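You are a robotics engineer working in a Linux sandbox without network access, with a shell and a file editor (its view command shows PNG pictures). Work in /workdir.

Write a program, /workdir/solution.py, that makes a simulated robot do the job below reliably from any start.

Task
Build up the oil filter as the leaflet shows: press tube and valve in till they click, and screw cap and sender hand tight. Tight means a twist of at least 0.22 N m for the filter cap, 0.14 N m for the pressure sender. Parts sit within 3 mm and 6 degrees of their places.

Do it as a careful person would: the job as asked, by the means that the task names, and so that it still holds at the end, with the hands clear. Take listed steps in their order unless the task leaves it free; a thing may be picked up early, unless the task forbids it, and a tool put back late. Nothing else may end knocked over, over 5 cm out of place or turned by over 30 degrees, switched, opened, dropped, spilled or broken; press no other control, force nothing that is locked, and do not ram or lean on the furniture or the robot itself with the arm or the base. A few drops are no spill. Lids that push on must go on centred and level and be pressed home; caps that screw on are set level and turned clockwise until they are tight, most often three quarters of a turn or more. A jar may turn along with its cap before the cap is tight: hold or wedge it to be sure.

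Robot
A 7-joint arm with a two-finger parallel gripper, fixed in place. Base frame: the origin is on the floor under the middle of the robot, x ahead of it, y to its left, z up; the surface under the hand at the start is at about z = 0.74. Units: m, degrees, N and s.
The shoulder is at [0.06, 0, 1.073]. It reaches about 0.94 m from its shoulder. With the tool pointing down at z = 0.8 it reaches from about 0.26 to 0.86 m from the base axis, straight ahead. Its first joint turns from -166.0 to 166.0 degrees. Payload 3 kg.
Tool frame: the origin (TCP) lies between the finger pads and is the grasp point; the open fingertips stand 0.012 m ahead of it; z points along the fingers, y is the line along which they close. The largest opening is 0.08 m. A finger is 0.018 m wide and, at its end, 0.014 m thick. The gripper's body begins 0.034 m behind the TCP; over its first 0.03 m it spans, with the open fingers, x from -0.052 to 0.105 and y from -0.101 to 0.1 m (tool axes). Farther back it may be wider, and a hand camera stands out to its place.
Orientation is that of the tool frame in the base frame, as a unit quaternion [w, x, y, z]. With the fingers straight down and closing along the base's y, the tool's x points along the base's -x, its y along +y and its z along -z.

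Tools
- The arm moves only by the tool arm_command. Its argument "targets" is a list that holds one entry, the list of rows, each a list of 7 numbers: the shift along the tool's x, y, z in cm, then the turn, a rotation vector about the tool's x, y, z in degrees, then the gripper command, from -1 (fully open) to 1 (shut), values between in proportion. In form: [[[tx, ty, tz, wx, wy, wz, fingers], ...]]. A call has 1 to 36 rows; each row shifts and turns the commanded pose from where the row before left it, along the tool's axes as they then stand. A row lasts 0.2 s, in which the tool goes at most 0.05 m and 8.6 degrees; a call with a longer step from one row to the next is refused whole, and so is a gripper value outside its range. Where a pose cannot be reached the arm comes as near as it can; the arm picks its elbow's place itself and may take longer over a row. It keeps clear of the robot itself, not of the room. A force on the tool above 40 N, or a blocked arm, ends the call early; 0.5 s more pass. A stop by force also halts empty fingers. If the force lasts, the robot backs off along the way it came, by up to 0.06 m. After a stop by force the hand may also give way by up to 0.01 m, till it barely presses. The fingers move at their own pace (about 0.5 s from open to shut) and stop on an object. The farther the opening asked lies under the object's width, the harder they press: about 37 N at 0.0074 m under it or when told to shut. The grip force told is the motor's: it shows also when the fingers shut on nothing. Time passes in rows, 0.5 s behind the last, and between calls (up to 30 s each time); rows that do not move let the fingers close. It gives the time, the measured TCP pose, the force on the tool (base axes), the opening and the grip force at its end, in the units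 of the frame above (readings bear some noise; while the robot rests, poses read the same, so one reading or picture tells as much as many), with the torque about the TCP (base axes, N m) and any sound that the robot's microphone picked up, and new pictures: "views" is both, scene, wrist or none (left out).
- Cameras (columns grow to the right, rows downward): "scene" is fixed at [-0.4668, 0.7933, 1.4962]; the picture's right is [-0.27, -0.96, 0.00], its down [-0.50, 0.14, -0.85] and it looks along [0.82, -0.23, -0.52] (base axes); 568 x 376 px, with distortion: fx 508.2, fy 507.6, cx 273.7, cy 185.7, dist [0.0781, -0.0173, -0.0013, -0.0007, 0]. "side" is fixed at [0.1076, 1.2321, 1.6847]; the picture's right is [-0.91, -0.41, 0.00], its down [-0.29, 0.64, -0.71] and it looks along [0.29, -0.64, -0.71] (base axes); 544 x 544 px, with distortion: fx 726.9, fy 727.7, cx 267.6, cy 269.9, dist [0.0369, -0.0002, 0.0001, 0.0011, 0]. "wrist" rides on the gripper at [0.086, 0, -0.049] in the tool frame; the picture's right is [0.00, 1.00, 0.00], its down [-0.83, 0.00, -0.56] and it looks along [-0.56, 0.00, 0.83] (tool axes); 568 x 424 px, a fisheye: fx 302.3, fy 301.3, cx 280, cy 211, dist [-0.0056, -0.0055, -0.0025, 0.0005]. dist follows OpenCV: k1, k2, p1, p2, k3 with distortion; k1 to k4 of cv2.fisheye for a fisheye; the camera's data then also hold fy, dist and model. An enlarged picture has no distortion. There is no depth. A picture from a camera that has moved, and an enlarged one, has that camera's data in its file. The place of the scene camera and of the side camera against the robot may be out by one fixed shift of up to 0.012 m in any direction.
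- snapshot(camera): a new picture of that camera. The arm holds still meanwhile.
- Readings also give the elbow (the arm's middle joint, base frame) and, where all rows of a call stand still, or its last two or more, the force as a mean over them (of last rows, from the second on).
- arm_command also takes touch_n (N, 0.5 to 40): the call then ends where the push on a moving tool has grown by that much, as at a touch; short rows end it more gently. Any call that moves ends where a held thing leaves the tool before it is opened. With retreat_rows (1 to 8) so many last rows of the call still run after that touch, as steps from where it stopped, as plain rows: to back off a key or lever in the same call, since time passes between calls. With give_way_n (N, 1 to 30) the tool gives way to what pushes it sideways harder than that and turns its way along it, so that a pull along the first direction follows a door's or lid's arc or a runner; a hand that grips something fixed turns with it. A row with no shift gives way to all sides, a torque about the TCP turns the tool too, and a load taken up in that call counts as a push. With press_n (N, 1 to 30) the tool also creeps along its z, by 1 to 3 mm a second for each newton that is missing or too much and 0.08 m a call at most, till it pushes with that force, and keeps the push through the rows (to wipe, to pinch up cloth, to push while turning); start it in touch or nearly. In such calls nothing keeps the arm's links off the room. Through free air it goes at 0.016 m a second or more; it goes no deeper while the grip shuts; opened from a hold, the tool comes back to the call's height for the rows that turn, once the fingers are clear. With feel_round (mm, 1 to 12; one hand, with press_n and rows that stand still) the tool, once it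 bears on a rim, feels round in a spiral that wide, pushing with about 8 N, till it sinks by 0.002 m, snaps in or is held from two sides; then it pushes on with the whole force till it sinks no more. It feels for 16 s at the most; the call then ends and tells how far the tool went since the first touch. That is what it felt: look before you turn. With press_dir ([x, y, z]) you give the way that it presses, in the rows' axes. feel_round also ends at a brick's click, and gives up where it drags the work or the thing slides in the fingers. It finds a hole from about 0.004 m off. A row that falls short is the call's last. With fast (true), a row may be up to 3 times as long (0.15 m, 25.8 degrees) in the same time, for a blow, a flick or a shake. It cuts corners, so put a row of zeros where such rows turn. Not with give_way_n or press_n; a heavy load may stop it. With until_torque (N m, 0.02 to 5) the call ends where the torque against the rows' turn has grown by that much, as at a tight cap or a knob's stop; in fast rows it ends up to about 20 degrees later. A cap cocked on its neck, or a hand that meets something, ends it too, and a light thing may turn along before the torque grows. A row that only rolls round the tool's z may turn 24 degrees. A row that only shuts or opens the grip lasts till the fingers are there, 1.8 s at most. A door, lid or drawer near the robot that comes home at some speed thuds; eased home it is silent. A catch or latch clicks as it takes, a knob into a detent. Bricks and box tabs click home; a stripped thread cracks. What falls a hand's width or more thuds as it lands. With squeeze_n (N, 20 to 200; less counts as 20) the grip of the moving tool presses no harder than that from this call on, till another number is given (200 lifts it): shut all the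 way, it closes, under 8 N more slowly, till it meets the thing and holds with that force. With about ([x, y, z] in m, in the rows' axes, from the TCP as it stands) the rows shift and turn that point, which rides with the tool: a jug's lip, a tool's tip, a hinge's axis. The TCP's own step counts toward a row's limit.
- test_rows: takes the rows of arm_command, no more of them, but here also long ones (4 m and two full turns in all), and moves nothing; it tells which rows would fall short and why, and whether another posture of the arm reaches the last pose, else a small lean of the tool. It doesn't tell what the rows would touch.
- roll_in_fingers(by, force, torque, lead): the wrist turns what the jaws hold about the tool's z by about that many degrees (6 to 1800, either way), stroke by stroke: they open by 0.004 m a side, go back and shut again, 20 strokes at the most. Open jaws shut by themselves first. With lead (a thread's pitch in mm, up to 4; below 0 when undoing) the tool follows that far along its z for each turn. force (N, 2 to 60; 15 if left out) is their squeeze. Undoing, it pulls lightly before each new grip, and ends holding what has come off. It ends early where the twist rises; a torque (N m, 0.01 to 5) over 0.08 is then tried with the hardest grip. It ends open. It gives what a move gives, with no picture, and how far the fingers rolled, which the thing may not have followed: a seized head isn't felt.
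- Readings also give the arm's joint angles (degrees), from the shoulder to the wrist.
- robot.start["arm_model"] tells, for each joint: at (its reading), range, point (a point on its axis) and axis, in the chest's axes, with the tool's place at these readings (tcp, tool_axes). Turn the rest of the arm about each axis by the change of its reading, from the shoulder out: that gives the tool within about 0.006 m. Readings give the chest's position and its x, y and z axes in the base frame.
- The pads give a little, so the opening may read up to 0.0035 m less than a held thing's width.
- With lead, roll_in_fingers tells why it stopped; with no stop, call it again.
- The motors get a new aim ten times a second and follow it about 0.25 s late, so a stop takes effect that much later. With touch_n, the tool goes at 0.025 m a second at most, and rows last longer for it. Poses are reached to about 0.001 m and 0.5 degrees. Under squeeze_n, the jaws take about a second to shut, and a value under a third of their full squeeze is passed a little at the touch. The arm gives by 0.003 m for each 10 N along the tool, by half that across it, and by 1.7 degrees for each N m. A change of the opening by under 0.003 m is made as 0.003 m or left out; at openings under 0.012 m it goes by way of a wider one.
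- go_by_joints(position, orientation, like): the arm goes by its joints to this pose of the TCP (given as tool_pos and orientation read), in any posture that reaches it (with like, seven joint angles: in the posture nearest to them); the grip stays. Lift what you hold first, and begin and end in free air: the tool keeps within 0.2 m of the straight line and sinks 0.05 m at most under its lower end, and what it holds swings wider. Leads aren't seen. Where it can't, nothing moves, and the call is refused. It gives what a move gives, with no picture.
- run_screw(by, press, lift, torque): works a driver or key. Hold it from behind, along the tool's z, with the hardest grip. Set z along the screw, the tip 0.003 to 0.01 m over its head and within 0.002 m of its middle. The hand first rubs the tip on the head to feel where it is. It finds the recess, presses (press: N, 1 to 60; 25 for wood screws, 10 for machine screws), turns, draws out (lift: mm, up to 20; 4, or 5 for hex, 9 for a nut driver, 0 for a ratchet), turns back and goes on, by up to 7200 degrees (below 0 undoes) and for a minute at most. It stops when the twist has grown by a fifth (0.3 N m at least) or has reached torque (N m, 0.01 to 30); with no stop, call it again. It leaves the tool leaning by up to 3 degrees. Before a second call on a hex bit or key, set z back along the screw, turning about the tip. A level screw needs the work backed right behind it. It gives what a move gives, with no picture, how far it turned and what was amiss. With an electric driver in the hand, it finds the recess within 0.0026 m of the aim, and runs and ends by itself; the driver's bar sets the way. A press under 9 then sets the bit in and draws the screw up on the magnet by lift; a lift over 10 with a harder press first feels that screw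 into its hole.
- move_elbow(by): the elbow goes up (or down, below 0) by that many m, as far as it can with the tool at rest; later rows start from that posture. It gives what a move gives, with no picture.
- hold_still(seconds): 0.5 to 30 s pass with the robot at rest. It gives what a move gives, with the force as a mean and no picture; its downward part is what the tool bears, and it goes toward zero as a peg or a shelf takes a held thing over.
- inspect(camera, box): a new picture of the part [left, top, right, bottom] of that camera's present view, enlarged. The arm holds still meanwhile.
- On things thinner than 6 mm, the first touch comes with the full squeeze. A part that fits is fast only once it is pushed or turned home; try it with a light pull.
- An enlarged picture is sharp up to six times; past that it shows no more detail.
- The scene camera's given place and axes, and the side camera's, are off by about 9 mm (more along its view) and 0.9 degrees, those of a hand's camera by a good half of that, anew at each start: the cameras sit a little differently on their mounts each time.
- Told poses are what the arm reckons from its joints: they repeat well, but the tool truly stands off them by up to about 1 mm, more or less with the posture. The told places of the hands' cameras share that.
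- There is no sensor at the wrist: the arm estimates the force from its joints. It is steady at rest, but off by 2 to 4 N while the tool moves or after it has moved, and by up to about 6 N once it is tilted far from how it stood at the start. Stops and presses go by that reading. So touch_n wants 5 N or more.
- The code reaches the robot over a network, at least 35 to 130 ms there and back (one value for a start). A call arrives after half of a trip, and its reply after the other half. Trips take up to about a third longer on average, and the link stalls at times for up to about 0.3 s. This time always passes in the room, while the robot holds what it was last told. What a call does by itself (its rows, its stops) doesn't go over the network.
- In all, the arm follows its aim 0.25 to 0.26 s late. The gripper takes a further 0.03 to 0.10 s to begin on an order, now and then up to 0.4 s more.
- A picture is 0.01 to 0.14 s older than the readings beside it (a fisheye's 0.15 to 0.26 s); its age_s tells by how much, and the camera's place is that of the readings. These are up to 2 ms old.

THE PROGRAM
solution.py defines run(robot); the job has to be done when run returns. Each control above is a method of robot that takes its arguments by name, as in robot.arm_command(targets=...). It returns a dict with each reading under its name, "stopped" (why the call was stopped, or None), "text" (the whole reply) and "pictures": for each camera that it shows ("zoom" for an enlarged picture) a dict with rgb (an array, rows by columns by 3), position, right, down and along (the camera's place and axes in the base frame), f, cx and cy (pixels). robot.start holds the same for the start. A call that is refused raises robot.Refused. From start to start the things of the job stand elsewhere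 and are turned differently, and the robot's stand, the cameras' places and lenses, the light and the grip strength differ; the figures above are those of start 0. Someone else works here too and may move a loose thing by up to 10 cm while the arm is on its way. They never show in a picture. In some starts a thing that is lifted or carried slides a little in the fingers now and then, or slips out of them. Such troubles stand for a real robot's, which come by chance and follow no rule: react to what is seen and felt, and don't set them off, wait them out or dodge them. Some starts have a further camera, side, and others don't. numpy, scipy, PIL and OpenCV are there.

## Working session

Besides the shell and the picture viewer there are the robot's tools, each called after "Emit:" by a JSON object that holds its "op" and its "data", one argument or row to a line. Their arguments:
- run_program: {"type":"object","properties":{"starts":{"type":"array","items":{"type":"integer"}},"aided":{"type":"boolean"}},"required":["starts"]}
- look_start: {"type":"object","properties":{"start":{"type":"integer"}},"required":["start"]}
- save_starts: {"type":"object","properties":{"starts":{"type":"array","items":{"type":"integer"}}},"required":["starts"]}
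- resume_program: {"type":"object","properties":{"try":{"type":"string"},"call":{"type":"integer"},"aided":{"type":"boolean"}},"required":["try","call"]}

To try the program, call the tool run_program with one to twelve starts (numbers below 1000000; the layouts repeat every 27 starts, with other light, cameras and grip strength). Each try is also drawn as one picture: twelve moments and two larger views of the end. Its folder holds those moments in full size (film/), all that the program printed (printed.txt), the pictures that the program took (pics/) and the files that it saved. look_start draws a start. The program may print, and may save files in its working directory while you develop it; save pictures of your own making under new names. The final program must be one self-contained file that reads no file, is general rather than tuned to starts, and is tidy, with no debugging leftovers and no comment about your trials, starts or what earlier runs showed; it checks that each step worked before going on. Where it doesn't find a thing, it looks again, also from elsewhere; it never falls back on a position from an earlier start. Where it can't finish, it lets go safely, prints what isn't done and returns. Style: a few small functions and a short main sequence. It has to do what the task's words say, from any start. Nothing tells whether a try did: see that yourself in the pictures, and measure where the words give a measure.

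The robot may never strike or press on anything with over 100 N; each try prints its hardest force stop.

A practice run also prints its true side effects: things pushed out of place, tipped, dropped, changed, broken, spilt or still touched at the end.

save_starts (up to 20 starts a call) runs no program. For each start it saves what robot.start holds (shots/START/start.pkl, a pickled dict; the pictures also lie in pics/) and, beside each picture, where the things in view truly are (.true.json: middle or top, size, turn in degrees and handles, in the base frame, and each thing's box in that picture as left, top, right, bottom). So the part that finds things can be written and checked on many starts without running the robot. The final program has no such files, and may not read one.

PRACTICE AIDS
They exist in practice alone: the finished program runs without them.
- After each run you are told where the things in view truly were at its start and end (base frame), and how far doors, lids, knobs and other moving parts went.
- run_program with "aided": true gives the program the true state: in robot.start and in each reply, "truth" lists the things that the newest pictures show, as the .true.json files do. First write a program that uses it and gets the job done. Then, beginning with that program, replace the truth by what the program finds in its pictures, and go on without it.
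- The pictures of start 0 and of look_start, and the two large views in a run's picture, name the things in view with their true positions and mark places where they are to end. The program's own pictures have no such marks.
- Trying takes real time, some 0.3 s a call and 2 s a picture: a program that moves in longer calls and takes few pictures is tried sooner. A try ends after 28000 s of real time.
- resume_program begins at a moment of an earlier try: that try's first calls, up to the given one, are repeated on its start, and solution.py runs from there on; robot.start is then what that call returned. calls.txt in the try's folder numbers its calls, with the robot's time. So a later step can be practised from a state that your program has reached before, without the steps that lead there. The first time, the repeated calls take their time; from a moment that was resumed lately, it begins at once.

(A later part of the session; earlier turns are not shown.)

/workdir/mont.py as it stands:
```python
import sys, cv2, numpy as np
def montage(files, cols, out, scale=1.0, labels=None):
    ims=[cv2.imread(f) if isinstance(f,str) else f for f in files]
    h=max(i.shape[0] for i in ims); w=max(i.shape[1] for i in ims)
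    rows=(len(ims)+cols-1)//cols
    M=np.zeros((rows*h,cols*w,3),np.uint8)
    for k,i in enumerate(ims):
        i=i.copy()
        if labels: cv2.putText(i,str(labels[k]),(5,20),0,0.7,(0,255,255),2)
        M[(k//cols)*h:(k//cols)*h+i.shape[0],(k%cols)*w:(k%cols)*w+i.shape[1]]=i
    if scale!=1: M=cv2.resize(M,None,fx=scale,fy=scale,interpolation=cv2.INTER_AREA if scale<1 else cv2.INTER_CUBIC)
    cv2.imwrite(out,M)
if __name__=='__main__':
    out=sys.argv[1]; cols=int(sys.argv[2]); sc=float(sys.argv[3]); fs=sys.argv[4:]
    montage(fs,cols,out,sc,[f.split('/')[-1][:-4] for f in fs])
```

View /workdir/v/a.png

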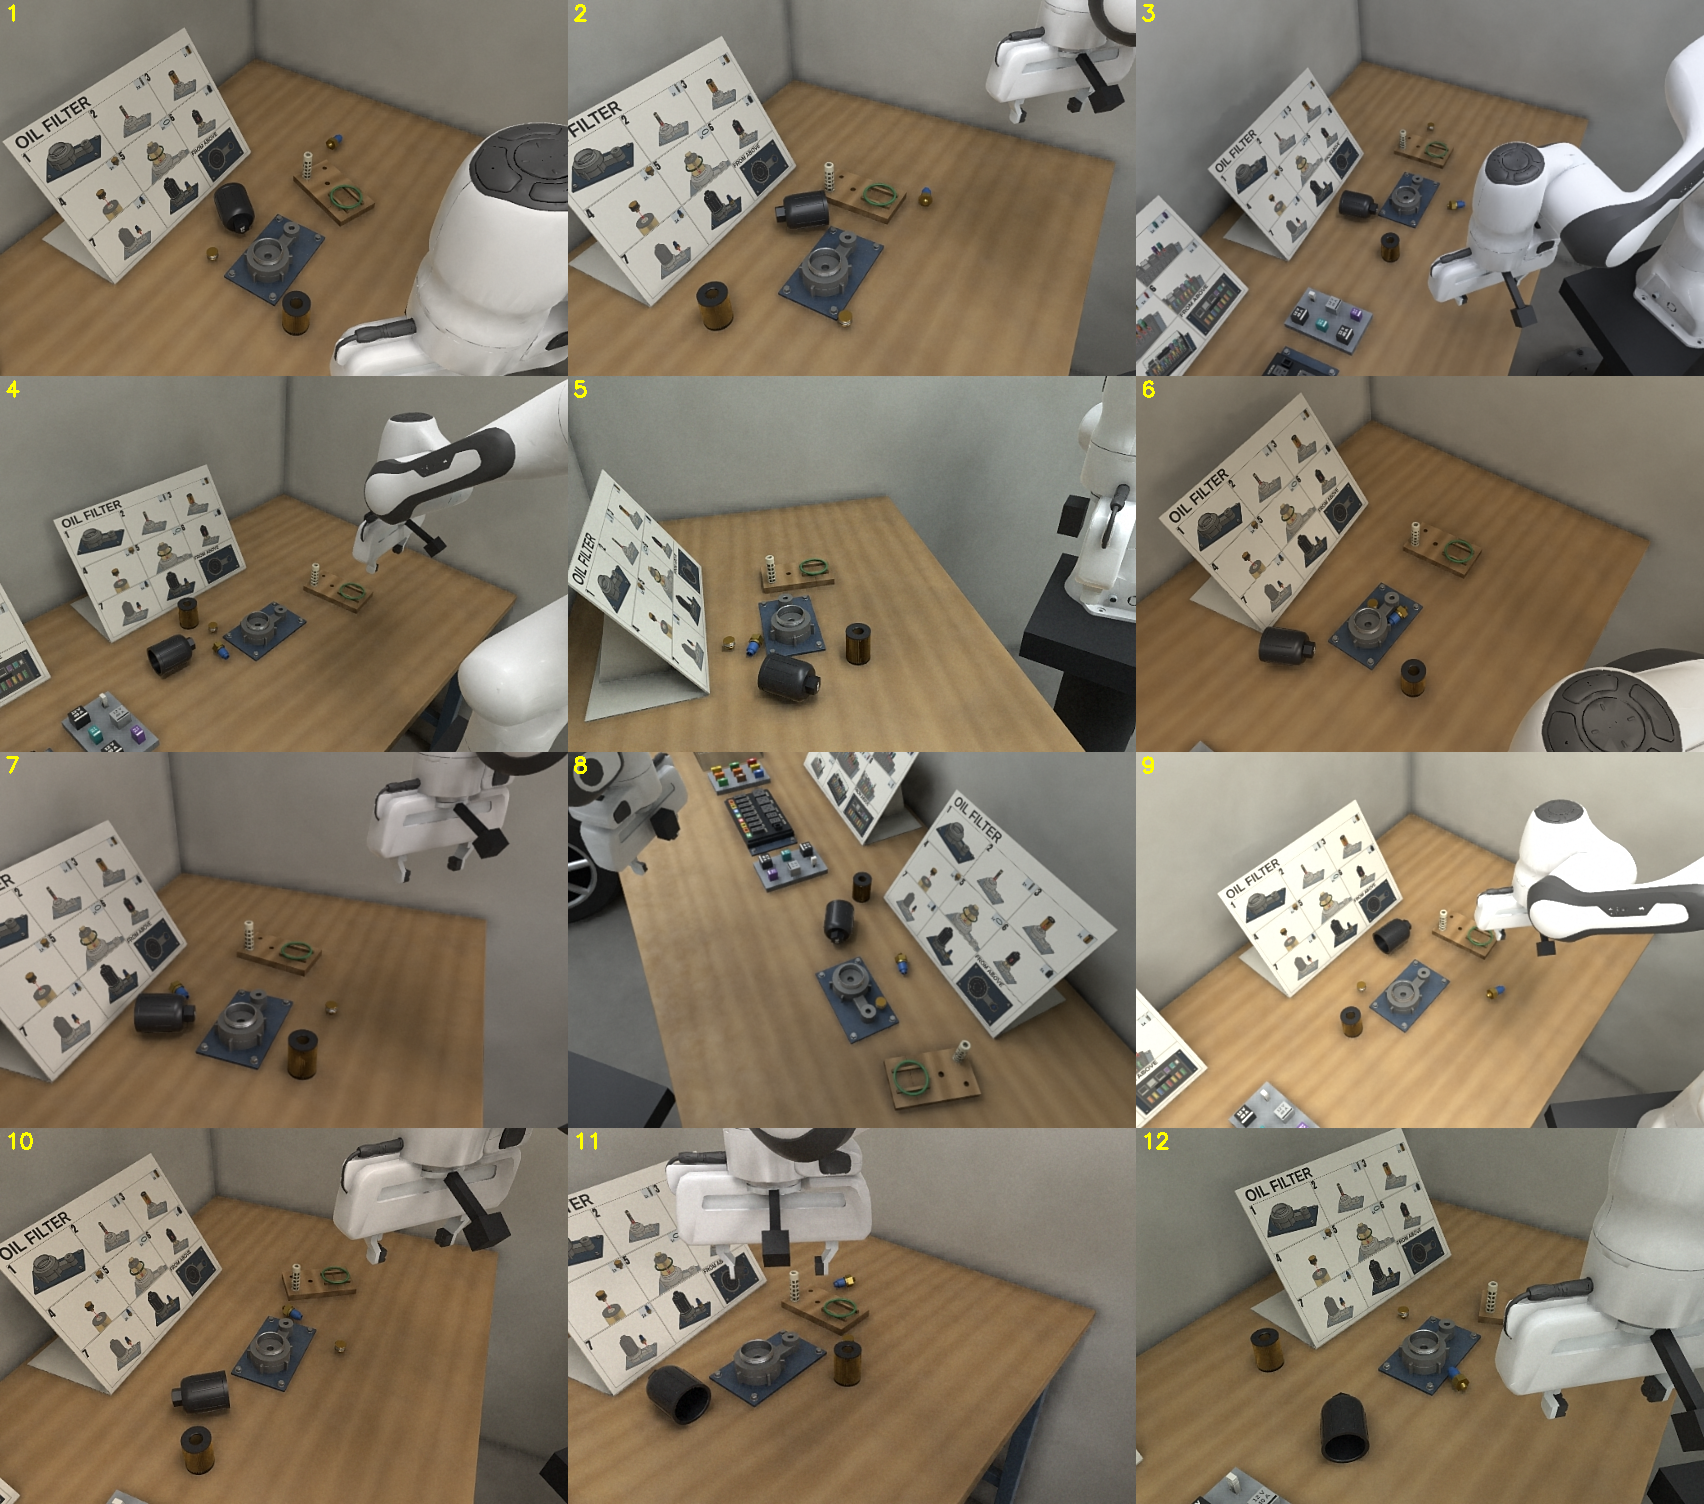

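```bash
cd /workdir; cat > lib0.py <<'E'
import numpy as np, cv2
from scipy.spatial.transform import Rotation as Rot

def unit(v):
    v=np.asarray(v,float); return v/np.linalg.norm(v)
def quat_to_R(q):
    return Rot.from_quat([q[1],q[2],q[3],q[0]]).as_matrix()
def R_to_quat(R):
    x,y,z,w=Rot.from_matrix(R).as_quat(); return [float(w),float(x),float(y),float(z)]
def frame(z,x):
    z=unit(z); x=np.asarray(x,float); x=unit(x-z*(x@z)); return np.column_stack([x,np.cross(z,x),z])
def down(yaw):
    a=np.radians(yaw); return frame([0,0,-1],[-np.cos(a),-np.sin(a),0])
class Arm:
    def __init__(s,robot):
        s.r=robot; s.last=robot.start; s.grip=-1.0
        s.sync()
    def sync(s):
        s.p=np.array(s.last['tool_pos'],float); s.R=quat_to_R(s.last['orientation'])
    def rows(s,p,R,step=0.04,turn=8.0,grip=None):
        g=s.grip if grip is None else grip
        rv=Rot.from_matrix(s.R.T@R).as_rotvec()
        n=max(1,int(np.ceil(max(np.linalg.norm(p-s.p)/step,np.degrees(np.linalg.norm(rv))/turn))))
        out=[];Rk=s.R
        for k in range(n):
            d=Rk.T@(p-s.p)/n
            out.append([*map(float,d*100),*map(float,np.degrees(rv)/n),float(g)])
            Rk=Rk@Rot.from_rotvec(rv/n).as_matrix()
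        return out
    def move(s,p,R=None,step=0.04,turn=8.0,grip=None,**kw):
        p=np.asarray(p,float); R=s.R if R is None else R
        rows=s.rows(p,R,step,turn,grip)
        if grip is not None: s.grip=grip
        for i in range(0,len(rows),36):
            s.last=s.r.arm_command(targets=[rows[i:i+36]],**kw)
            if s.last['stopped']: break
        s.sync()
        return s.last
    def look(s,target,dist,yaw,pitch=90):
        a=np.radians(yaw); b=np.radians(pitch)
        al=np.array([np.cos(a)*np.cos(b),np.sin(a)*np.cos(b),-np.sin(b)])
        right=np.array([-np.sin(a),np.cos(a),0]); dn=np.cross(al,right)
        C=np.column_stack([right,dn,al])
        Ct=np.array([[0,1,0],[-0.8282,0,-0.5604],[-0.5604,0,0.8282]]).T
        R=C@Ct.T
        p=np.asarray(target)-al*dist-R@np.array([0.086,0,-0.049])
        return s.move(p,R)
E
cat > t1.py <<'E'
def run(robot):
    a=Arm(robot)
    r=robot.inspect(camera='scene',box=[80,70,260,270]); print(r['text']); print({k:v for k,v in r['pictures']['zoom'].items() if k!='rgb'}, r['pictures']['zoom']['rgb'].shape)
    r=a.look([0.63,0.70,0.86],0.36,47,35); print(r['text'])
    r=robot.snapshot(camera='wrist'); print(r['text'])
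    for box in ([140,100,284,212],[284,100,428,212],[140,212,284,324],[284,212,428,324]):
        r=robot.inspect(camera='wrist',box=box)
    print({k:v for k,v in r['pictures']['zoom'].items() if k!='rgb'}, r['pictures']['zoom']['rgb'].shape)
E
cat lib0.py t1.py > solution.py
```

```text
(no output)
```

Emit:
{"op": "run_program", "data": {
  "starts": [0],
  "aided": true
}}

```text
start 0: the program ran to its end; ended at 3 s after 7 calls; force stops 0; side effects: none; picture: runs/003_start0/film.png
truly, at the start (base frame, m): filter element middle [0.585, 0.54, 0.771], turned 90.0 degrees; sealing ring middle [0.565, 0.363, 0.766], turned -43.0 degrees; centre tube middle [0.615, 0.452, 0.783], turned -43.0 degrees; bypass valve middle [0.365, 0.392, 0.751], turned -59.0 degrees; filter cap middle [0.366, 0.674, 0.773], turned -95.0 degrees; pressure sender middle [0.635, 0.239, 0.751], turned -2.0 degrees; slim relay middle [0.159, 0.716, 0.763], turned -45.0 degrees; cube relay middle [0.122, 0.753, 0.763], turned -45.0 degrees; cube relay middle [0.199, 0.756, 0.763], turned -45.0 degrees
truly, at the end (base frame, m): filter element middle [0.585, 0.54, 0.771], turned 90.0 degrees; sealing ring middle [0.565, 0.363, 0.766], turned -43.0 degrees; centre tube middle [0.615, 0.452, 0.783], turned -43.0 degrees; bypass valve middle [0.365, 0.392, 0.751], turned -59.0 degrees; filter cap middle [0.366, 0.674, 0.773], turned -95.0 degrees; pressure sender middle [0.635, 0.239, 0.751], turned -2.0 degrees; leaflet middle [0.685, 0.706, 0.873], turned -45.0 degrees; parts board middle [0.592, 0.392, 0.752], turned -43.0 degrees
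1.89 times; it has an f, cx and cy of its own
{'position': array([-0.4668,  0.7933,  1.4962]), 'right': array([-0.2709, -0.9626,  0.    ]), 'down': array([-0.5038,  0.1418, -0.8521]), 'along': array([ 0.8203, -0.2308, -0.5233]), 'f': 959.0, 'cx': 477.4, 'cy': 217.4, 'age_s': 0.077} (377, 568, 3)
t: 2.7
tool_pos: [0.4957, 0.5566, 1.051]
orientation: [0.164, -0.394, 0.902, 0.071]
force: [2.0, 0.4, 0.6]
wrist_torque: [-0.14, 0.07, -0.04]
width: 0.0799
grasp_force: 0.0
joint angles: [60.1, 19.3, -8.6, 102.4, 1.5, 37.9, 4.2]
elbow: [0.1611, 0.1509, 1.344]
joints allow a turn about the tool's z of: [140.0, -240.0]
chest position: [-0.0003, 0.0001, 1.0729]
chest axes: [[1.0, 0.0, 0.0001], [0.0, 1.0, 0.0], [-0.0001, 0.0, 1.0]]
taken
{'position': array([0.4298, 0.4839, 1.0665]), 'right': array([-0.7314,  0.6819, -0.0008]), 'down': array([0.3917, 0.421 , 0.8181]), 'along': array([ 0.5582,  0.5981, -0.5751]), 'f': 1029.4, 'cx': -14.0, 'cy': 59.4, 'age_s': 0.183} (568, 568, 3)
```

```bash
cd /workdir; ls runs/003_start0 runs/003_start0/pics; cat runs/003_start0/calls.txt; cat runs/003_start0/printed.txt | head -20; python3 mont.py v/a.png 2 1 runs/003_start0/pics/*zoom.png
```

```text
runs/003_start0:
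calls.txt
film
film.png
pics
printed.txt
solution.py

runs/003_start0/pics:
000_scene.json
000_scene.png
000_side.json
000_side.png
000_wrist.json
000_wrist.png
001_zoom.json
001_zoom.png
003_wrist.json
003_wrist.png
004_zoom.json
004_zoom.png
005_zoom.json
005_zoom.png
006_zoom.json
006_zoom.png
007_zoom.json
007_zoom.png
1 0.1 s inspect
2 2.7 s arm_command
3 2.7 s snapshot
4 2.8 s inspect
5 2.8 s inspect
6 2.9 s inspect
7 3.0 s inspect
1.89 times; it has an f, cx and cy of its own
{'position': array([-0.4668,  0.7933,  1.4962]), 'right': array([-0.2709, -0.9626,  0.    ]), 'down': array([-0.5038,  0.1418, -0.8521]), 'along': array([ 0.8203, -0.2308, -0.5233]), 'f': 959.0, 'cx': 477.4, 'cy': 217.4, 'age_s': 0.077} (377, 568, 3)
t: 2.7
tool_pos: [0.4957, 0.5566, 1.051]
orientation: [0.164, -0.394, 0.902, 0.071]
force: [2.0, 0.4, 0.6]
wrist_torque: [-0.14, 0.07, -0.04]
width: 0.0799
grasp_force: 0.0
joint angles: [60.1, 19.3, -8.6, 102.4, 1.5, 37.9, 4.2]
elbow: [0.1611, 0.1509, 1.344]
joints allow a turn about the tool's z of: [140.0, -240.0]
chest position: [-0.0003, 0.0001, 1.0729]
chest axes: [[1.0, 0.0, 0.0001], [0.0, 1.0, 0.0], [-0.0001, 0.0, 1.0]]
taken
{'position': array([0.4298, 0.4839, 1.0665]), 'right': array([-0.7314,  0.6819, -0.0008]), 'down': array([0.3917, 0.421 , 0.8181]), 'along': array([ 0.5582,  0.5981, -0.5751]), 'f': 1029.4, 'cx': -14.0, 'cy': 59.4, 'age_s': 0.183} (568, 568, 3)
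```

View /workdir/runs/003_start0/film.png

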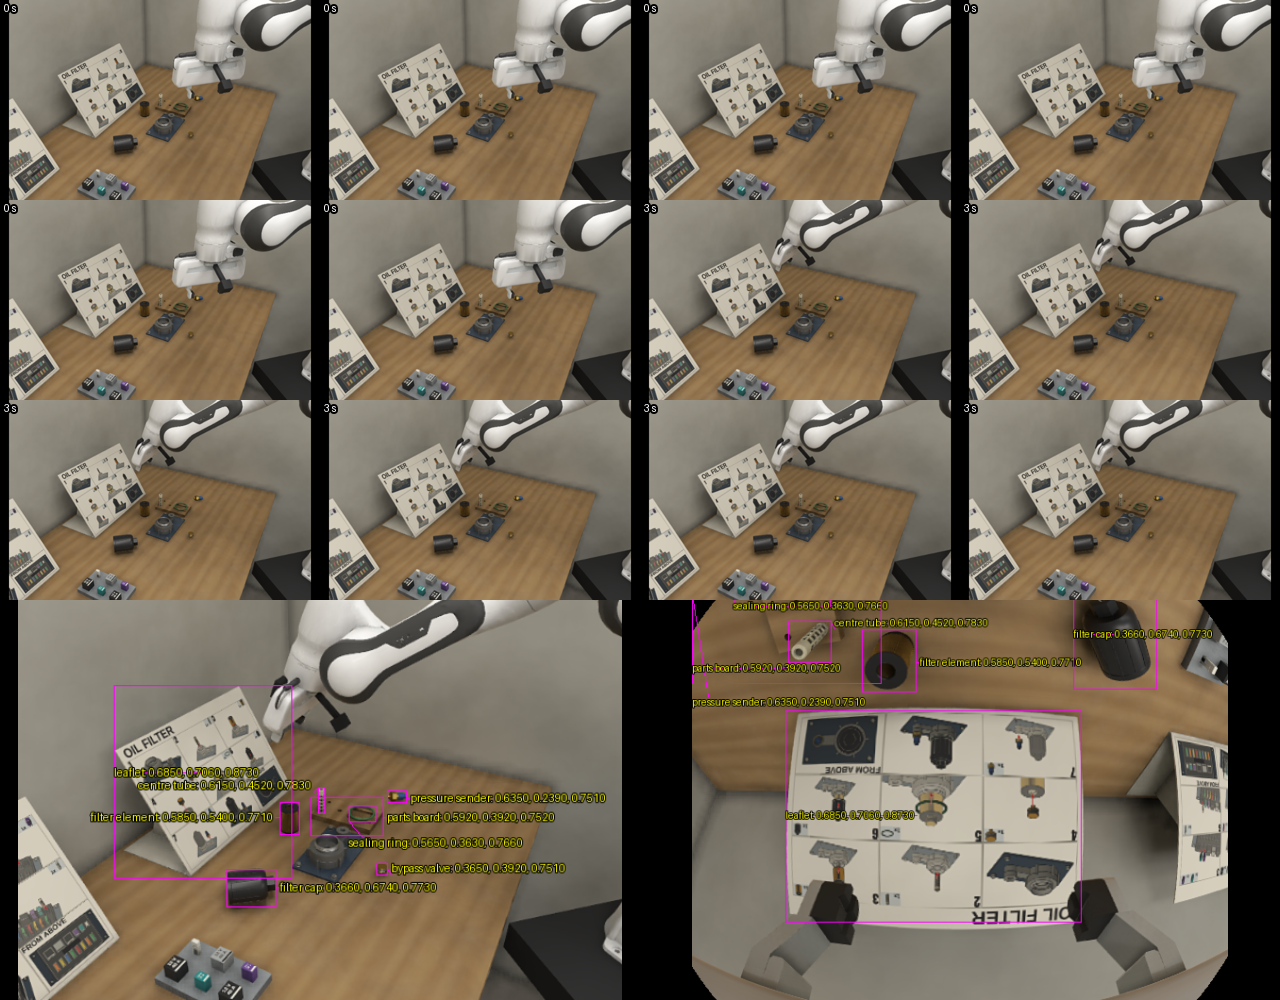

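```bash
cd /workdir; python3 -c "
from mont import *
ims=[cv2.rotate(cv2.imread(f'runs/003_start0/pics/00{k}_zoom.png'),cv2.ROTATE_180) for k in (7,6,5,4)]
montage(ims,2,'v/a.png',1.3)
"
```

```text
(no output)
```

View /workdir/v/a.png

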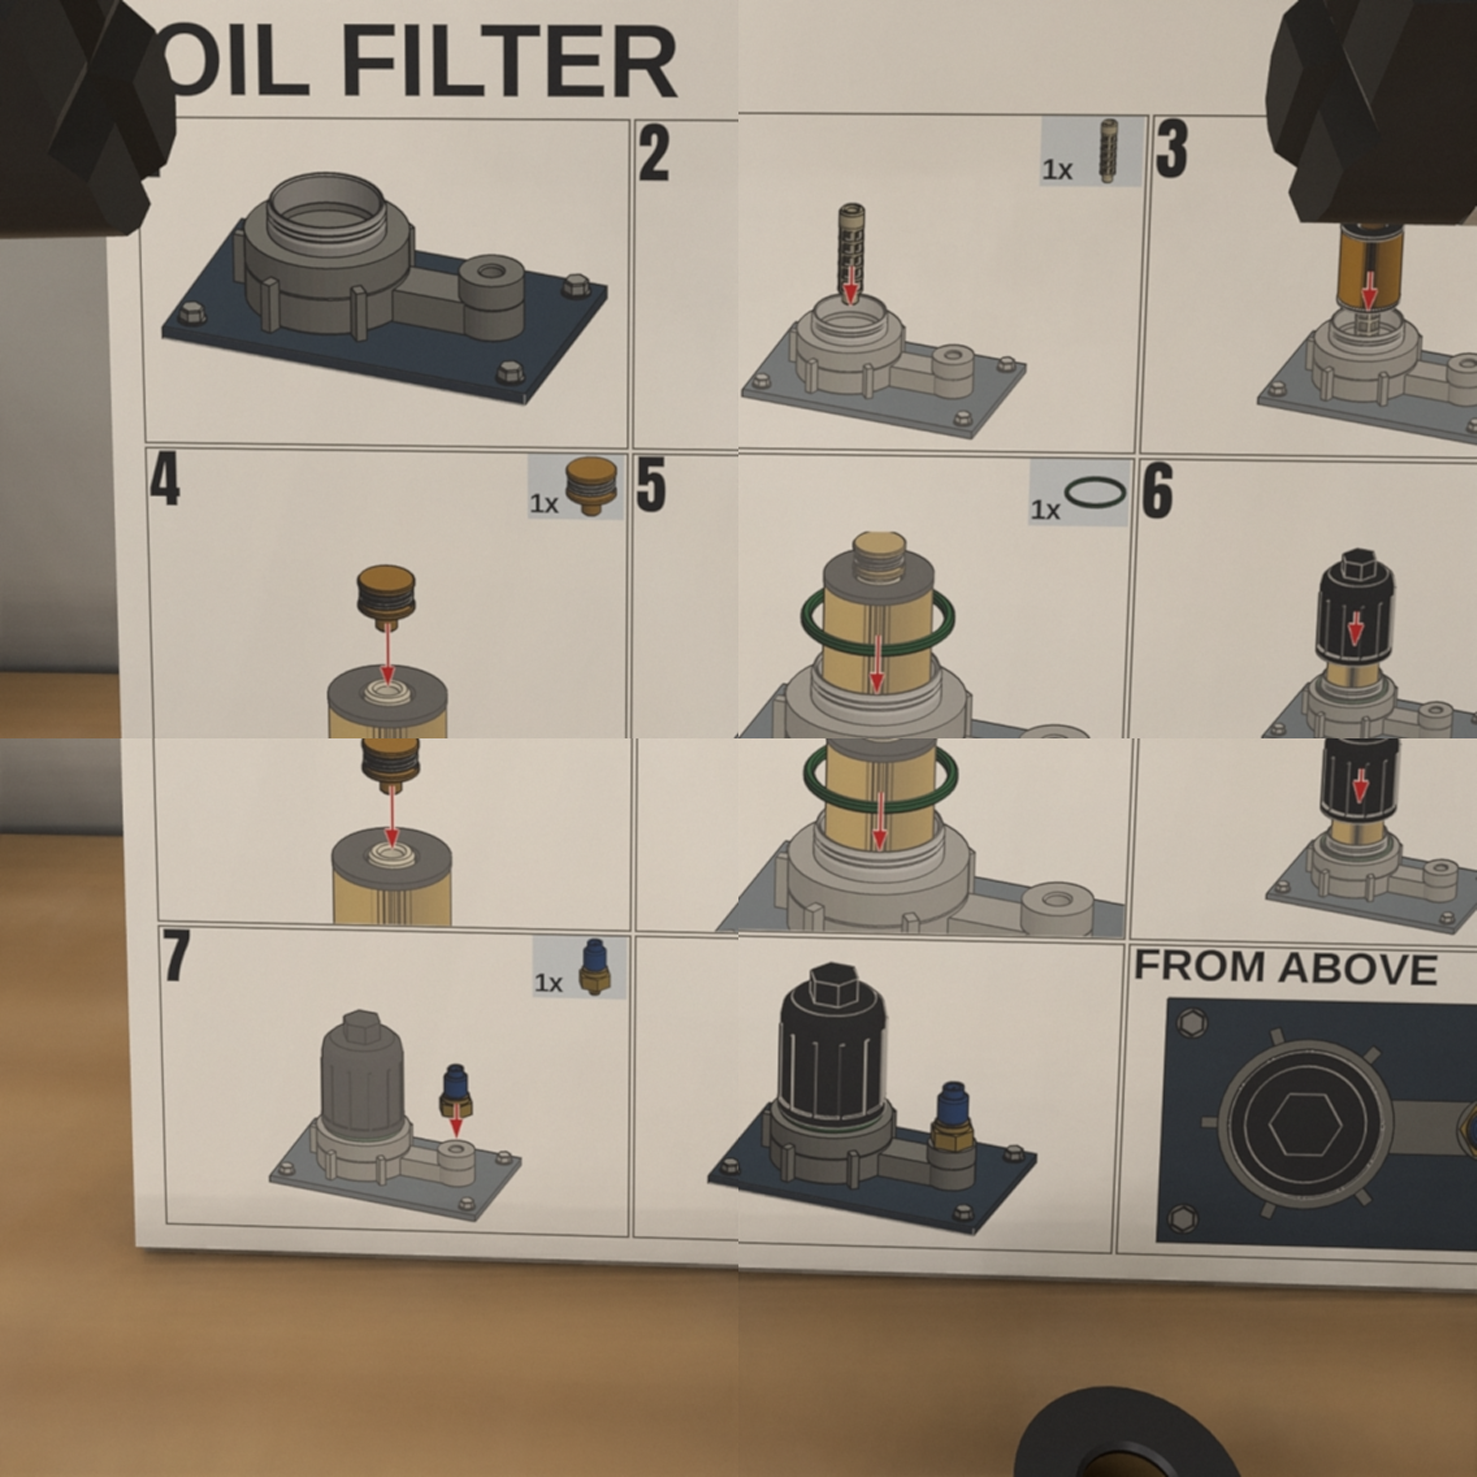

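```bash
cd /workdir; cat >> lib0.py <<'E'

def project(cam,P):
    P=np.atleast_2d(P)-cam['position']
    x,y,z=P@cam['right'],P@cam['down'],P@cam['along']
    fx=cam['f']; fy=cam.get('fy',fx); m=cam.get('model')
    if m=='fisheye':
        r=np.hypot(x,y)+1e-12; t=np.arctan2(r,z); k=cam['dist']
        td=t*(1+k[0]*t**2+k[1]*t**4+k[2]*t**6+k[3]*t**8); u,v=x/r*td,y/r*td
    else:
        u,v=x/z,y/z
        if m=='radial':
            k1,k2,p1,p2,k3=cam['dist']; r2=u*u+v*v; g=1+k1*r2+k2*r2**2+k3*r2**3
            u,v=u*g+2*p1*u*v+p2*(r2+2*u*u),v*g+p1*(r2+2*v*v)+2*p2*u*v
    return np.column_stack([cam['cx']+fx*u,cam['cy']+fy*v])
def wrist_cam(a):
    c0=a.r.start['pictures']['wrist']; R0=quat_to_R(a.r.start['orientation']); p0=np.array(a.r.start['tool_pos'])
    R=quat_to_R(a.last['orientation']); p=np.array(a.last['tool_pos'])
    c=dict(c0); c['position']=p+R@R0.T@(c0['position']-p0)
    for k in ('right','down','along'): c[k]=R@R0.T@c0[k]
    return c
def zoom(a,P,half):
    c=wrist_cam(a); u,v=project(c,P)[0]; h=half*c['f']/np.linalg.norm(np.asarray(P)-c['position'])
    box=[int(max(0,u-h)),int(max(0,v-h)),int(min(567,u+h)),int(min(423,v+h))]
    return a.r.inspect(camera='wrist',box=box)
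E
cat > t1.py <<'E'
def run(robot):
    a=Arm(robot)
    th={t['name']:t for t in robot.start['truth']}
    print(robot.start['truth'])
    H=[0.455,0.495,0.77]
    a.look(H,0.25,45,90); robot.snapshot(camera='wrist'); zoom(a,H,0.08)
    a.look(H,0.25,45,50); zoom(a,H,0.08)
    B=[0.592,0.392,0.77]
    a.look(B,0.25,45,90); zoom(a,B,0.08)
    a.look(B,0.25,45,45); zoom(a,B,0.08); zoom(a,th['centre tube']['centre'],0.04)
    for n,h in (('bypass valve',0.02),('pressure sender',0.035),('filter cap',0.07),('filter element',0.05)):
        P=th[n]['centre']; yaw=np.degrees(np.arctan2(P[1],P[0]))
        a.look(P,0.22,yaw,90); zoom(a,P,h)
        r=a.look(P,0.24,yaw,45); zoom(a,P,h); print(r['text'])
        a.move(a.p+[0,0,0.06])
E
cat lib0.py t1.py > solution.py
```

```text
(no output)
```

Emit:
{"op": "run_program", "data": {
  "starts": [0],
  "aided": true
}}

```text
start 0: the program ran to its end; ended at 31 s after 30 calls; force stops 0; side effects: none; picture: runs/004_start0/film.png
truly, at the start (base frame, m): filter element middle [0.585, 0.54, 0.771], turned 90.0 degrees; sealing ring middle [0.565, 0.363, 0.766], turned -43.0 degrees; centre tube middle [0.615, 0.452, 0.783], turned -43.0 degrees; bypass valve middle [0.365, 0.392, 0.751], turned -59.0 degrees; filter cap middle [0.366, 0.674, 0.773], turned -95.0 degrees; pressure sender middle [0.635, 0.239, 0.751], turned -2.0 degrees; slim relay middle [0.159, 0.716, 0.763], turned -45.0 degrees; cube relay middle [0.122, 0.753, 0.763], turned -45.0 degrees; cube relay middle [0.199, 0.756, 0.763], turned -45.0 degrees
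truly, at the end (base frame, m): filter element middle [0.585, 0.54, 0.771], turned 90.0 degrees; sealing ring middle [0.565, 0.363, 0.766], turned -43.0 degrees; centre tube middle [0.615, 0.452, 0.783], turned -43.0 degrees; bypass valve middle [0.365, 0.392, 0.751], turned -59.0 degrees; filter cap middle [0.366, 0.674, 0.773], turned -95.0 degrees; pressure sender middle [0.635, 0.239, 0.751], turned -2.0 degrees; parts board middle [0.592, 0.392, 0.752], turned -43.0 degrees; leaflet middle [0.685, 0.706, 0.873], turned -45.0 degrees
: -59.0, 'tilt': 0, 'foot_top_z': [0.74, 0.761]}, {'name': 'filter cap', 'centre': [0.366, 0.674, 0.773], 'size': [0.067, 0.067, 0.093], 'yaw': -95.0, 'tilt': 90, 'foot_top_z': [0.74, 0.807]}, {'name': 'pressure sender', 'centre': [0.635, 0.239, 0.751], 'size': [0.028, 0.024, 0.049], 'yaw': -2.0, 'tilt': 96, 'foot_top_z': [0.737, 0.766]}, {'name': 'slim relay', 'centre': [0.159, 0.716, 0.763], 'size': [0.015, 0.023, 0.038], 'yaw': -45.0, 'tilt': 0, 'foot_top_z': [0.744, 0.782]}, {'name': 'cube relay', 'centre': [0.122, 0.753, 0.763], 'size': [0.028, 0.028, 0.038], 'yaw': -45.0, 'tilt': 0, 'foot_top_z': [0.744, 0.782]}, {'name': 'cube relay', 'centre': [0.199, 0.756, 0.763], 'size': [0.028, 0.028, 0.038], 'yaw': -45.0, 'tilt': 0, 'foot_top_z': [0.744, 0.782]}]
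t: 13.2
tool_pos: [0.313, 0.3357, 0.8886]
orientation: [0.086, -0.396, 0.913, 0.04]
force: [1.8, 0.2, -0.5]
wrist_torque: [-0.03, 0.05, -0.02]
width: 0.0799
grasp_force: 0.0
joint angles: [61.8, -3.3, -9.5, 159.4, -5.7, 13.1, 10.6]
elbow: [0.1018, 0.0489, 1.393]
joints allow a turn about the tool's z of: [110.0, -220.0]
chest position: [-0.0002, 0.0001, 1.0729]
chest axes: [[1.0, 0.0, 0.0], [0.0, 1.0, 0.0], [0.0, 0.0, 1.0]]
t: 18.9
tool_pos: [0.5645, 0.2113, 0.8897]
orientation: [0.094, -0.179, 0.979, 0.017]
force: [2.9, 0.3, -1.6]
wrist_torque: [-0.15, 0.26, 0.02]
width: 0.0799
grasp_force: 0.0
joint angles: [51.1, 14.8, -26.7, 135.4, 15.8, 21.0, -9.2]
elbow: [0.1839, 0.095, 1.36]
joints allow a turn about the tool's z of: [160.0, -250.0]
chest position: [-0.0002, 0.0001, 1.0729]
chest axes: [[1.0, 0.0, 0.0], [0.0, 1.0, -0.0001], [0.0, 0.0001, 1.0]]
t: 25.1
tool_pos: [0.3291, 0.607, 0.9104]
orientation: [0.083, -0.507, 0.857, 0.046]
force: [1.9, -0.5, -0.8]
wrist_torque: [0.04, 0.21, -0.08]
width: 0.0799
grasp_force: 0.0
joint angles: [82.9, 27.7, -17.5, 109.9, 11.8, 33.2, -2.4]
elbow: [0.111, 0.2119, 1.3159]
joints allow a turn about the tool's z of: [150.0, -250.0]
chest position: [-0.0002, 0.0001, 1.0729]
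chest axes: [[1.0, 0.0, 0.0], [0.0, 1.0, 0.0], [0.0, 0.0, 1.0]]
t: 30.4
tool_pos: [0.5293, 0.488, 0.909]
orientation: [0.087, -0.36, 0.928, 0.036]
force: [2.3, -0.5, 0.4]
wrist_torque: [-0.1, 0.21, -0.12]
width: 0.0799
grasp_force: 0.1
joint angles: [66.0, 30.4, -21.2, 106.4, 16.9, 35.1, -6.9]
elbow: [0.179, 0.195, 1.306]
joints allow a turn about the tool's z of: [150.0, -240.0]
chest position: [-0.0002, -0.0, 1.0729]
chest axes: [[1.0, -0.0001, -0.0001], [0.0001, 1.0, 0.0], [0.0001, 0.0, 1.0]]
```

```bash
cd /workdir; python3 -c "
from mont import *
import glob
fs=sorted(glob.glob('runs/004_start0/pics/*zoom.png'))
ims=[cv2.rotate(cv2.imread(f),cv2.ROTATE_180) for f in fs]
montage(ims[:6],3,'v/a.png',1,[f[-12:-9] for f in fs[:6]])
montage(ims[6:],4,'v/b.png',0.85,[f[-12:-9] for f in fs[6:]])
"
```

```text
(no output)
```

View /workdir/v/a.png

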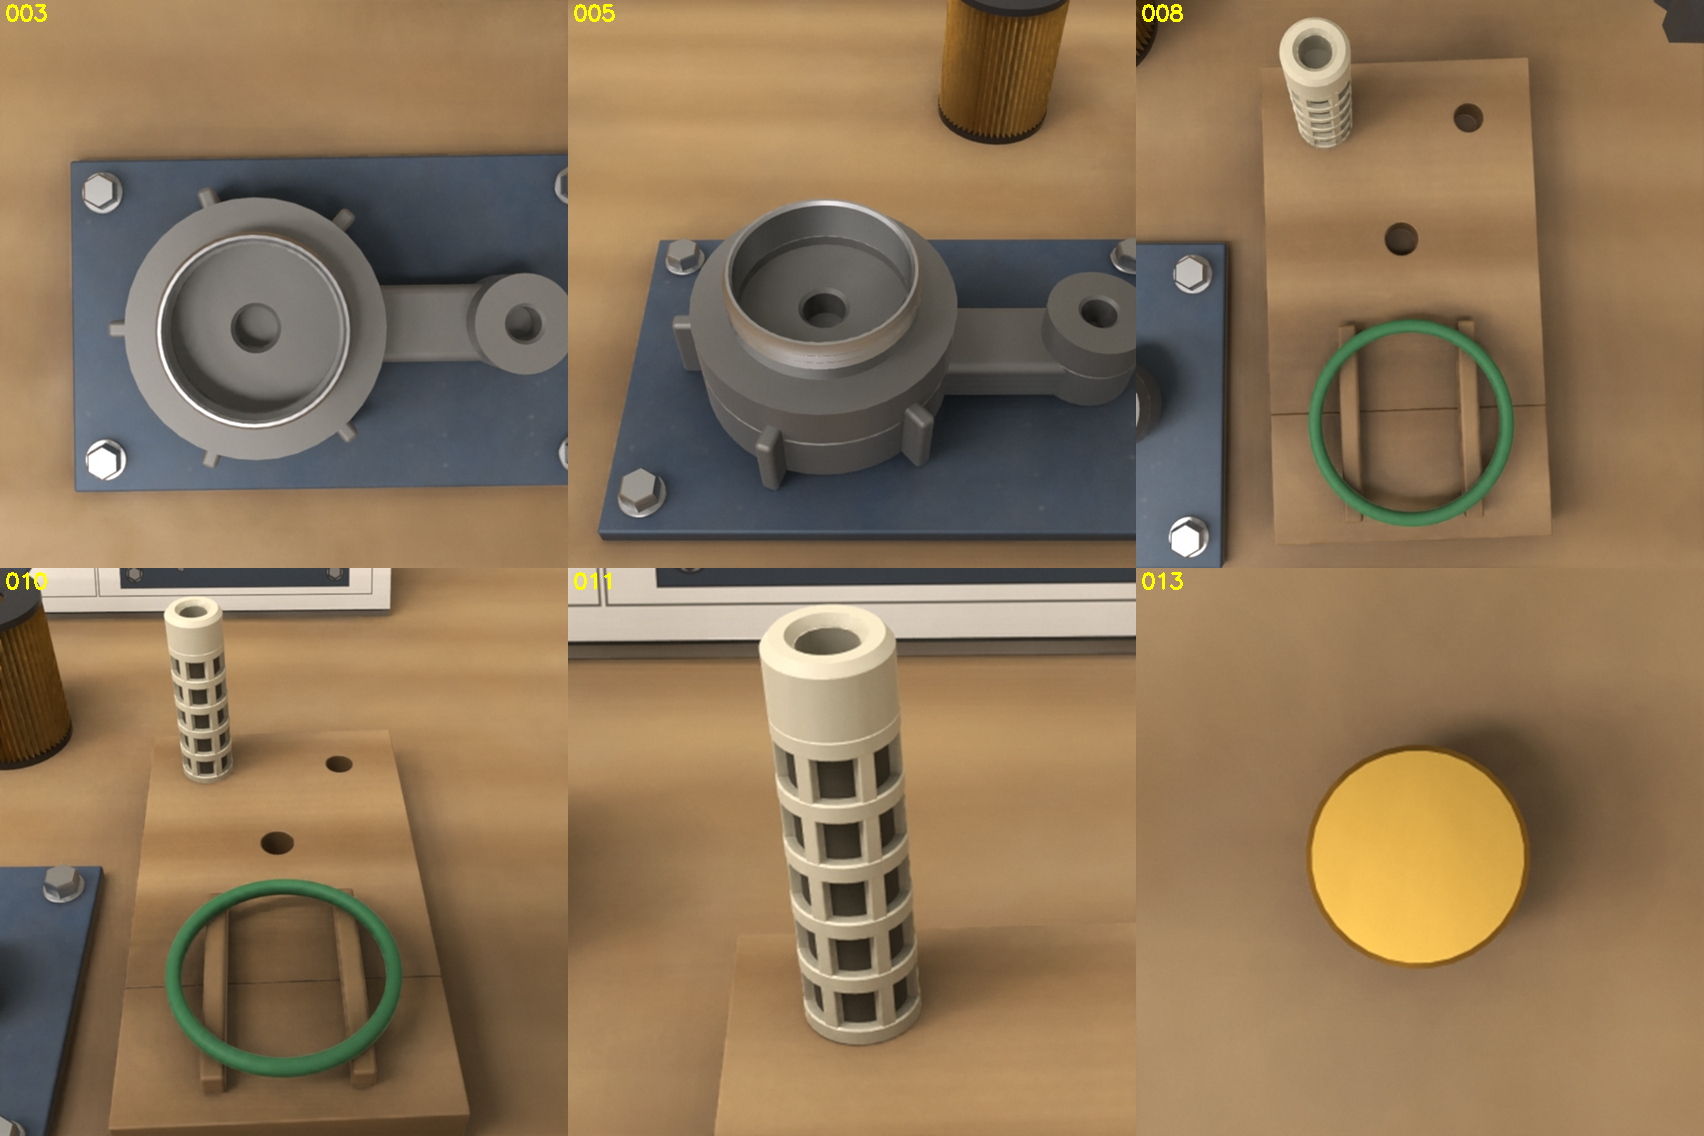

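View /workdir/v/b.png

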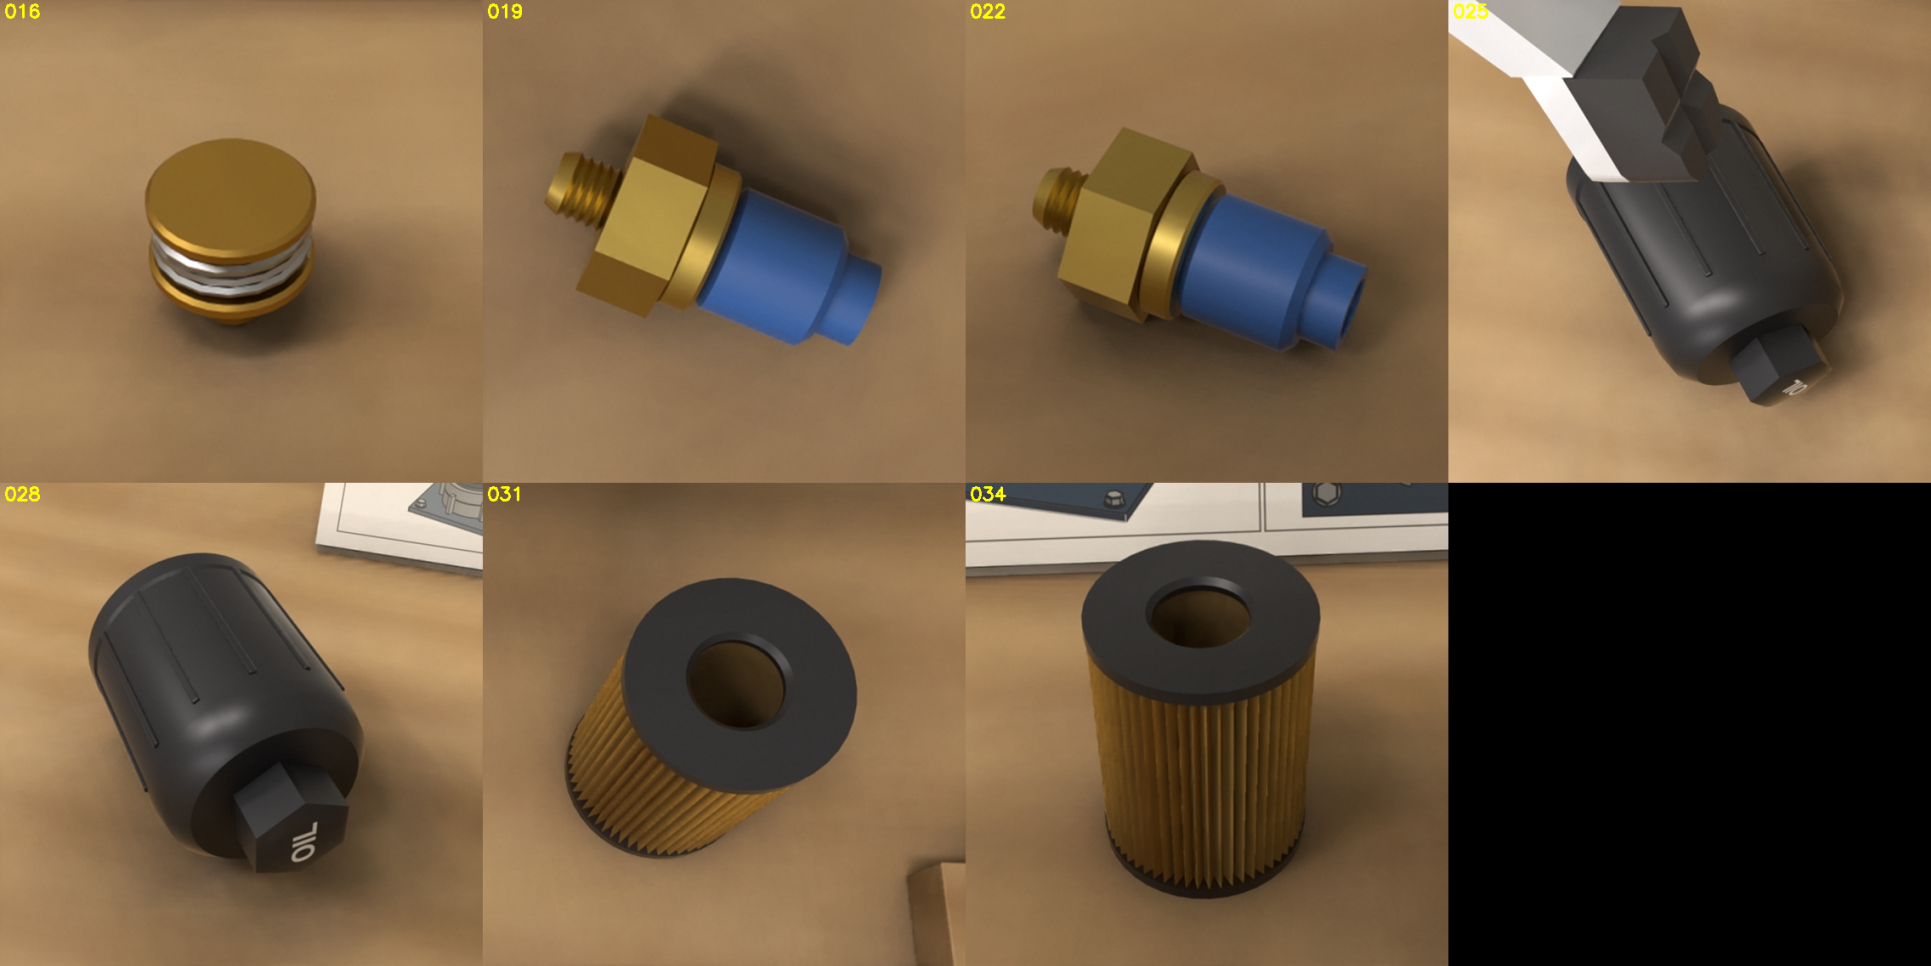

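```bash
cd /workdir; cat > t1.py <<'E'
import pickle
def run(robot):
    a=Arm(robot)
    D=[]
    def keep(tag,r):
        D.append(dict(tag=tag,cam=r['pictures'].get('zoom') or r['pictures']['wrist'],p=a.last['tool_pos'],q=a.last['orientation'],j=a.last['joint angles'],w=a.last['width']))
    H=[0.466,0.484,0.77]
    for yaw,pitch,d in ((45,90,.25),(45,56,.25),(115,56,.25),(115,75,.25),(165,70,.25),(-25,56,.25),(-25,75,.25),(-75,70,.25),(45,35,.28),(45,56,.2)):
        r=a.look(H,d,yaw,pitch); print(yaw,pitch,r['stopped'],r['joint angles']); r=robot.hold_still(seconds=0.5); a.last=r
        keep('housing',zoom(a,H,0.10))
    B=[0.592,0.392,0.77]
    for yaw,pitch,d in ((35,90,.25),(35,45,.25),(105,56,.25),(-35,56,.25)):
        a.look(B,d,yaw,pitch); a.last=robot.hold_still(seconds=0.5); keep('board',zoom(a,B,0.10))
    a.move([0.35,0.45,0.98],down(45))
    for yaw in (45,67,90,135,157,0,-23,-45):
        a.move([0.35,0.45,0.98],down(yaw)); a.last=robot.hold_still(seconds=0.5)
        for cam in ('scene','side'):
            c=robot.start['pictures'][cam]; P=a.p+[0,0,0.07]
            u,v=project(c,P)[0]; h=0.13*c['f']/np.linalg.norm(P-c['position'])
            try: keep('hand',robot.inspect(camera=cam,box=[int(u-h),int(v-h),int(u+h),int(v+h)]))
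            except robot.Refused as e: print(e)
    for g in (-1,0,1):
        a.last=robot.arm_command(targets=[[[0,0,0,0,0,0,g]]*3]); print(a.last['text'])
        keep('fing',robot.inspect(camera='wrist',box=[100,260,460,424]))
    pickle.dump(D,open('geo.pkl','wb'))
E
cat lib0.py t1.py > solution.py
```

```text
(no output)
```

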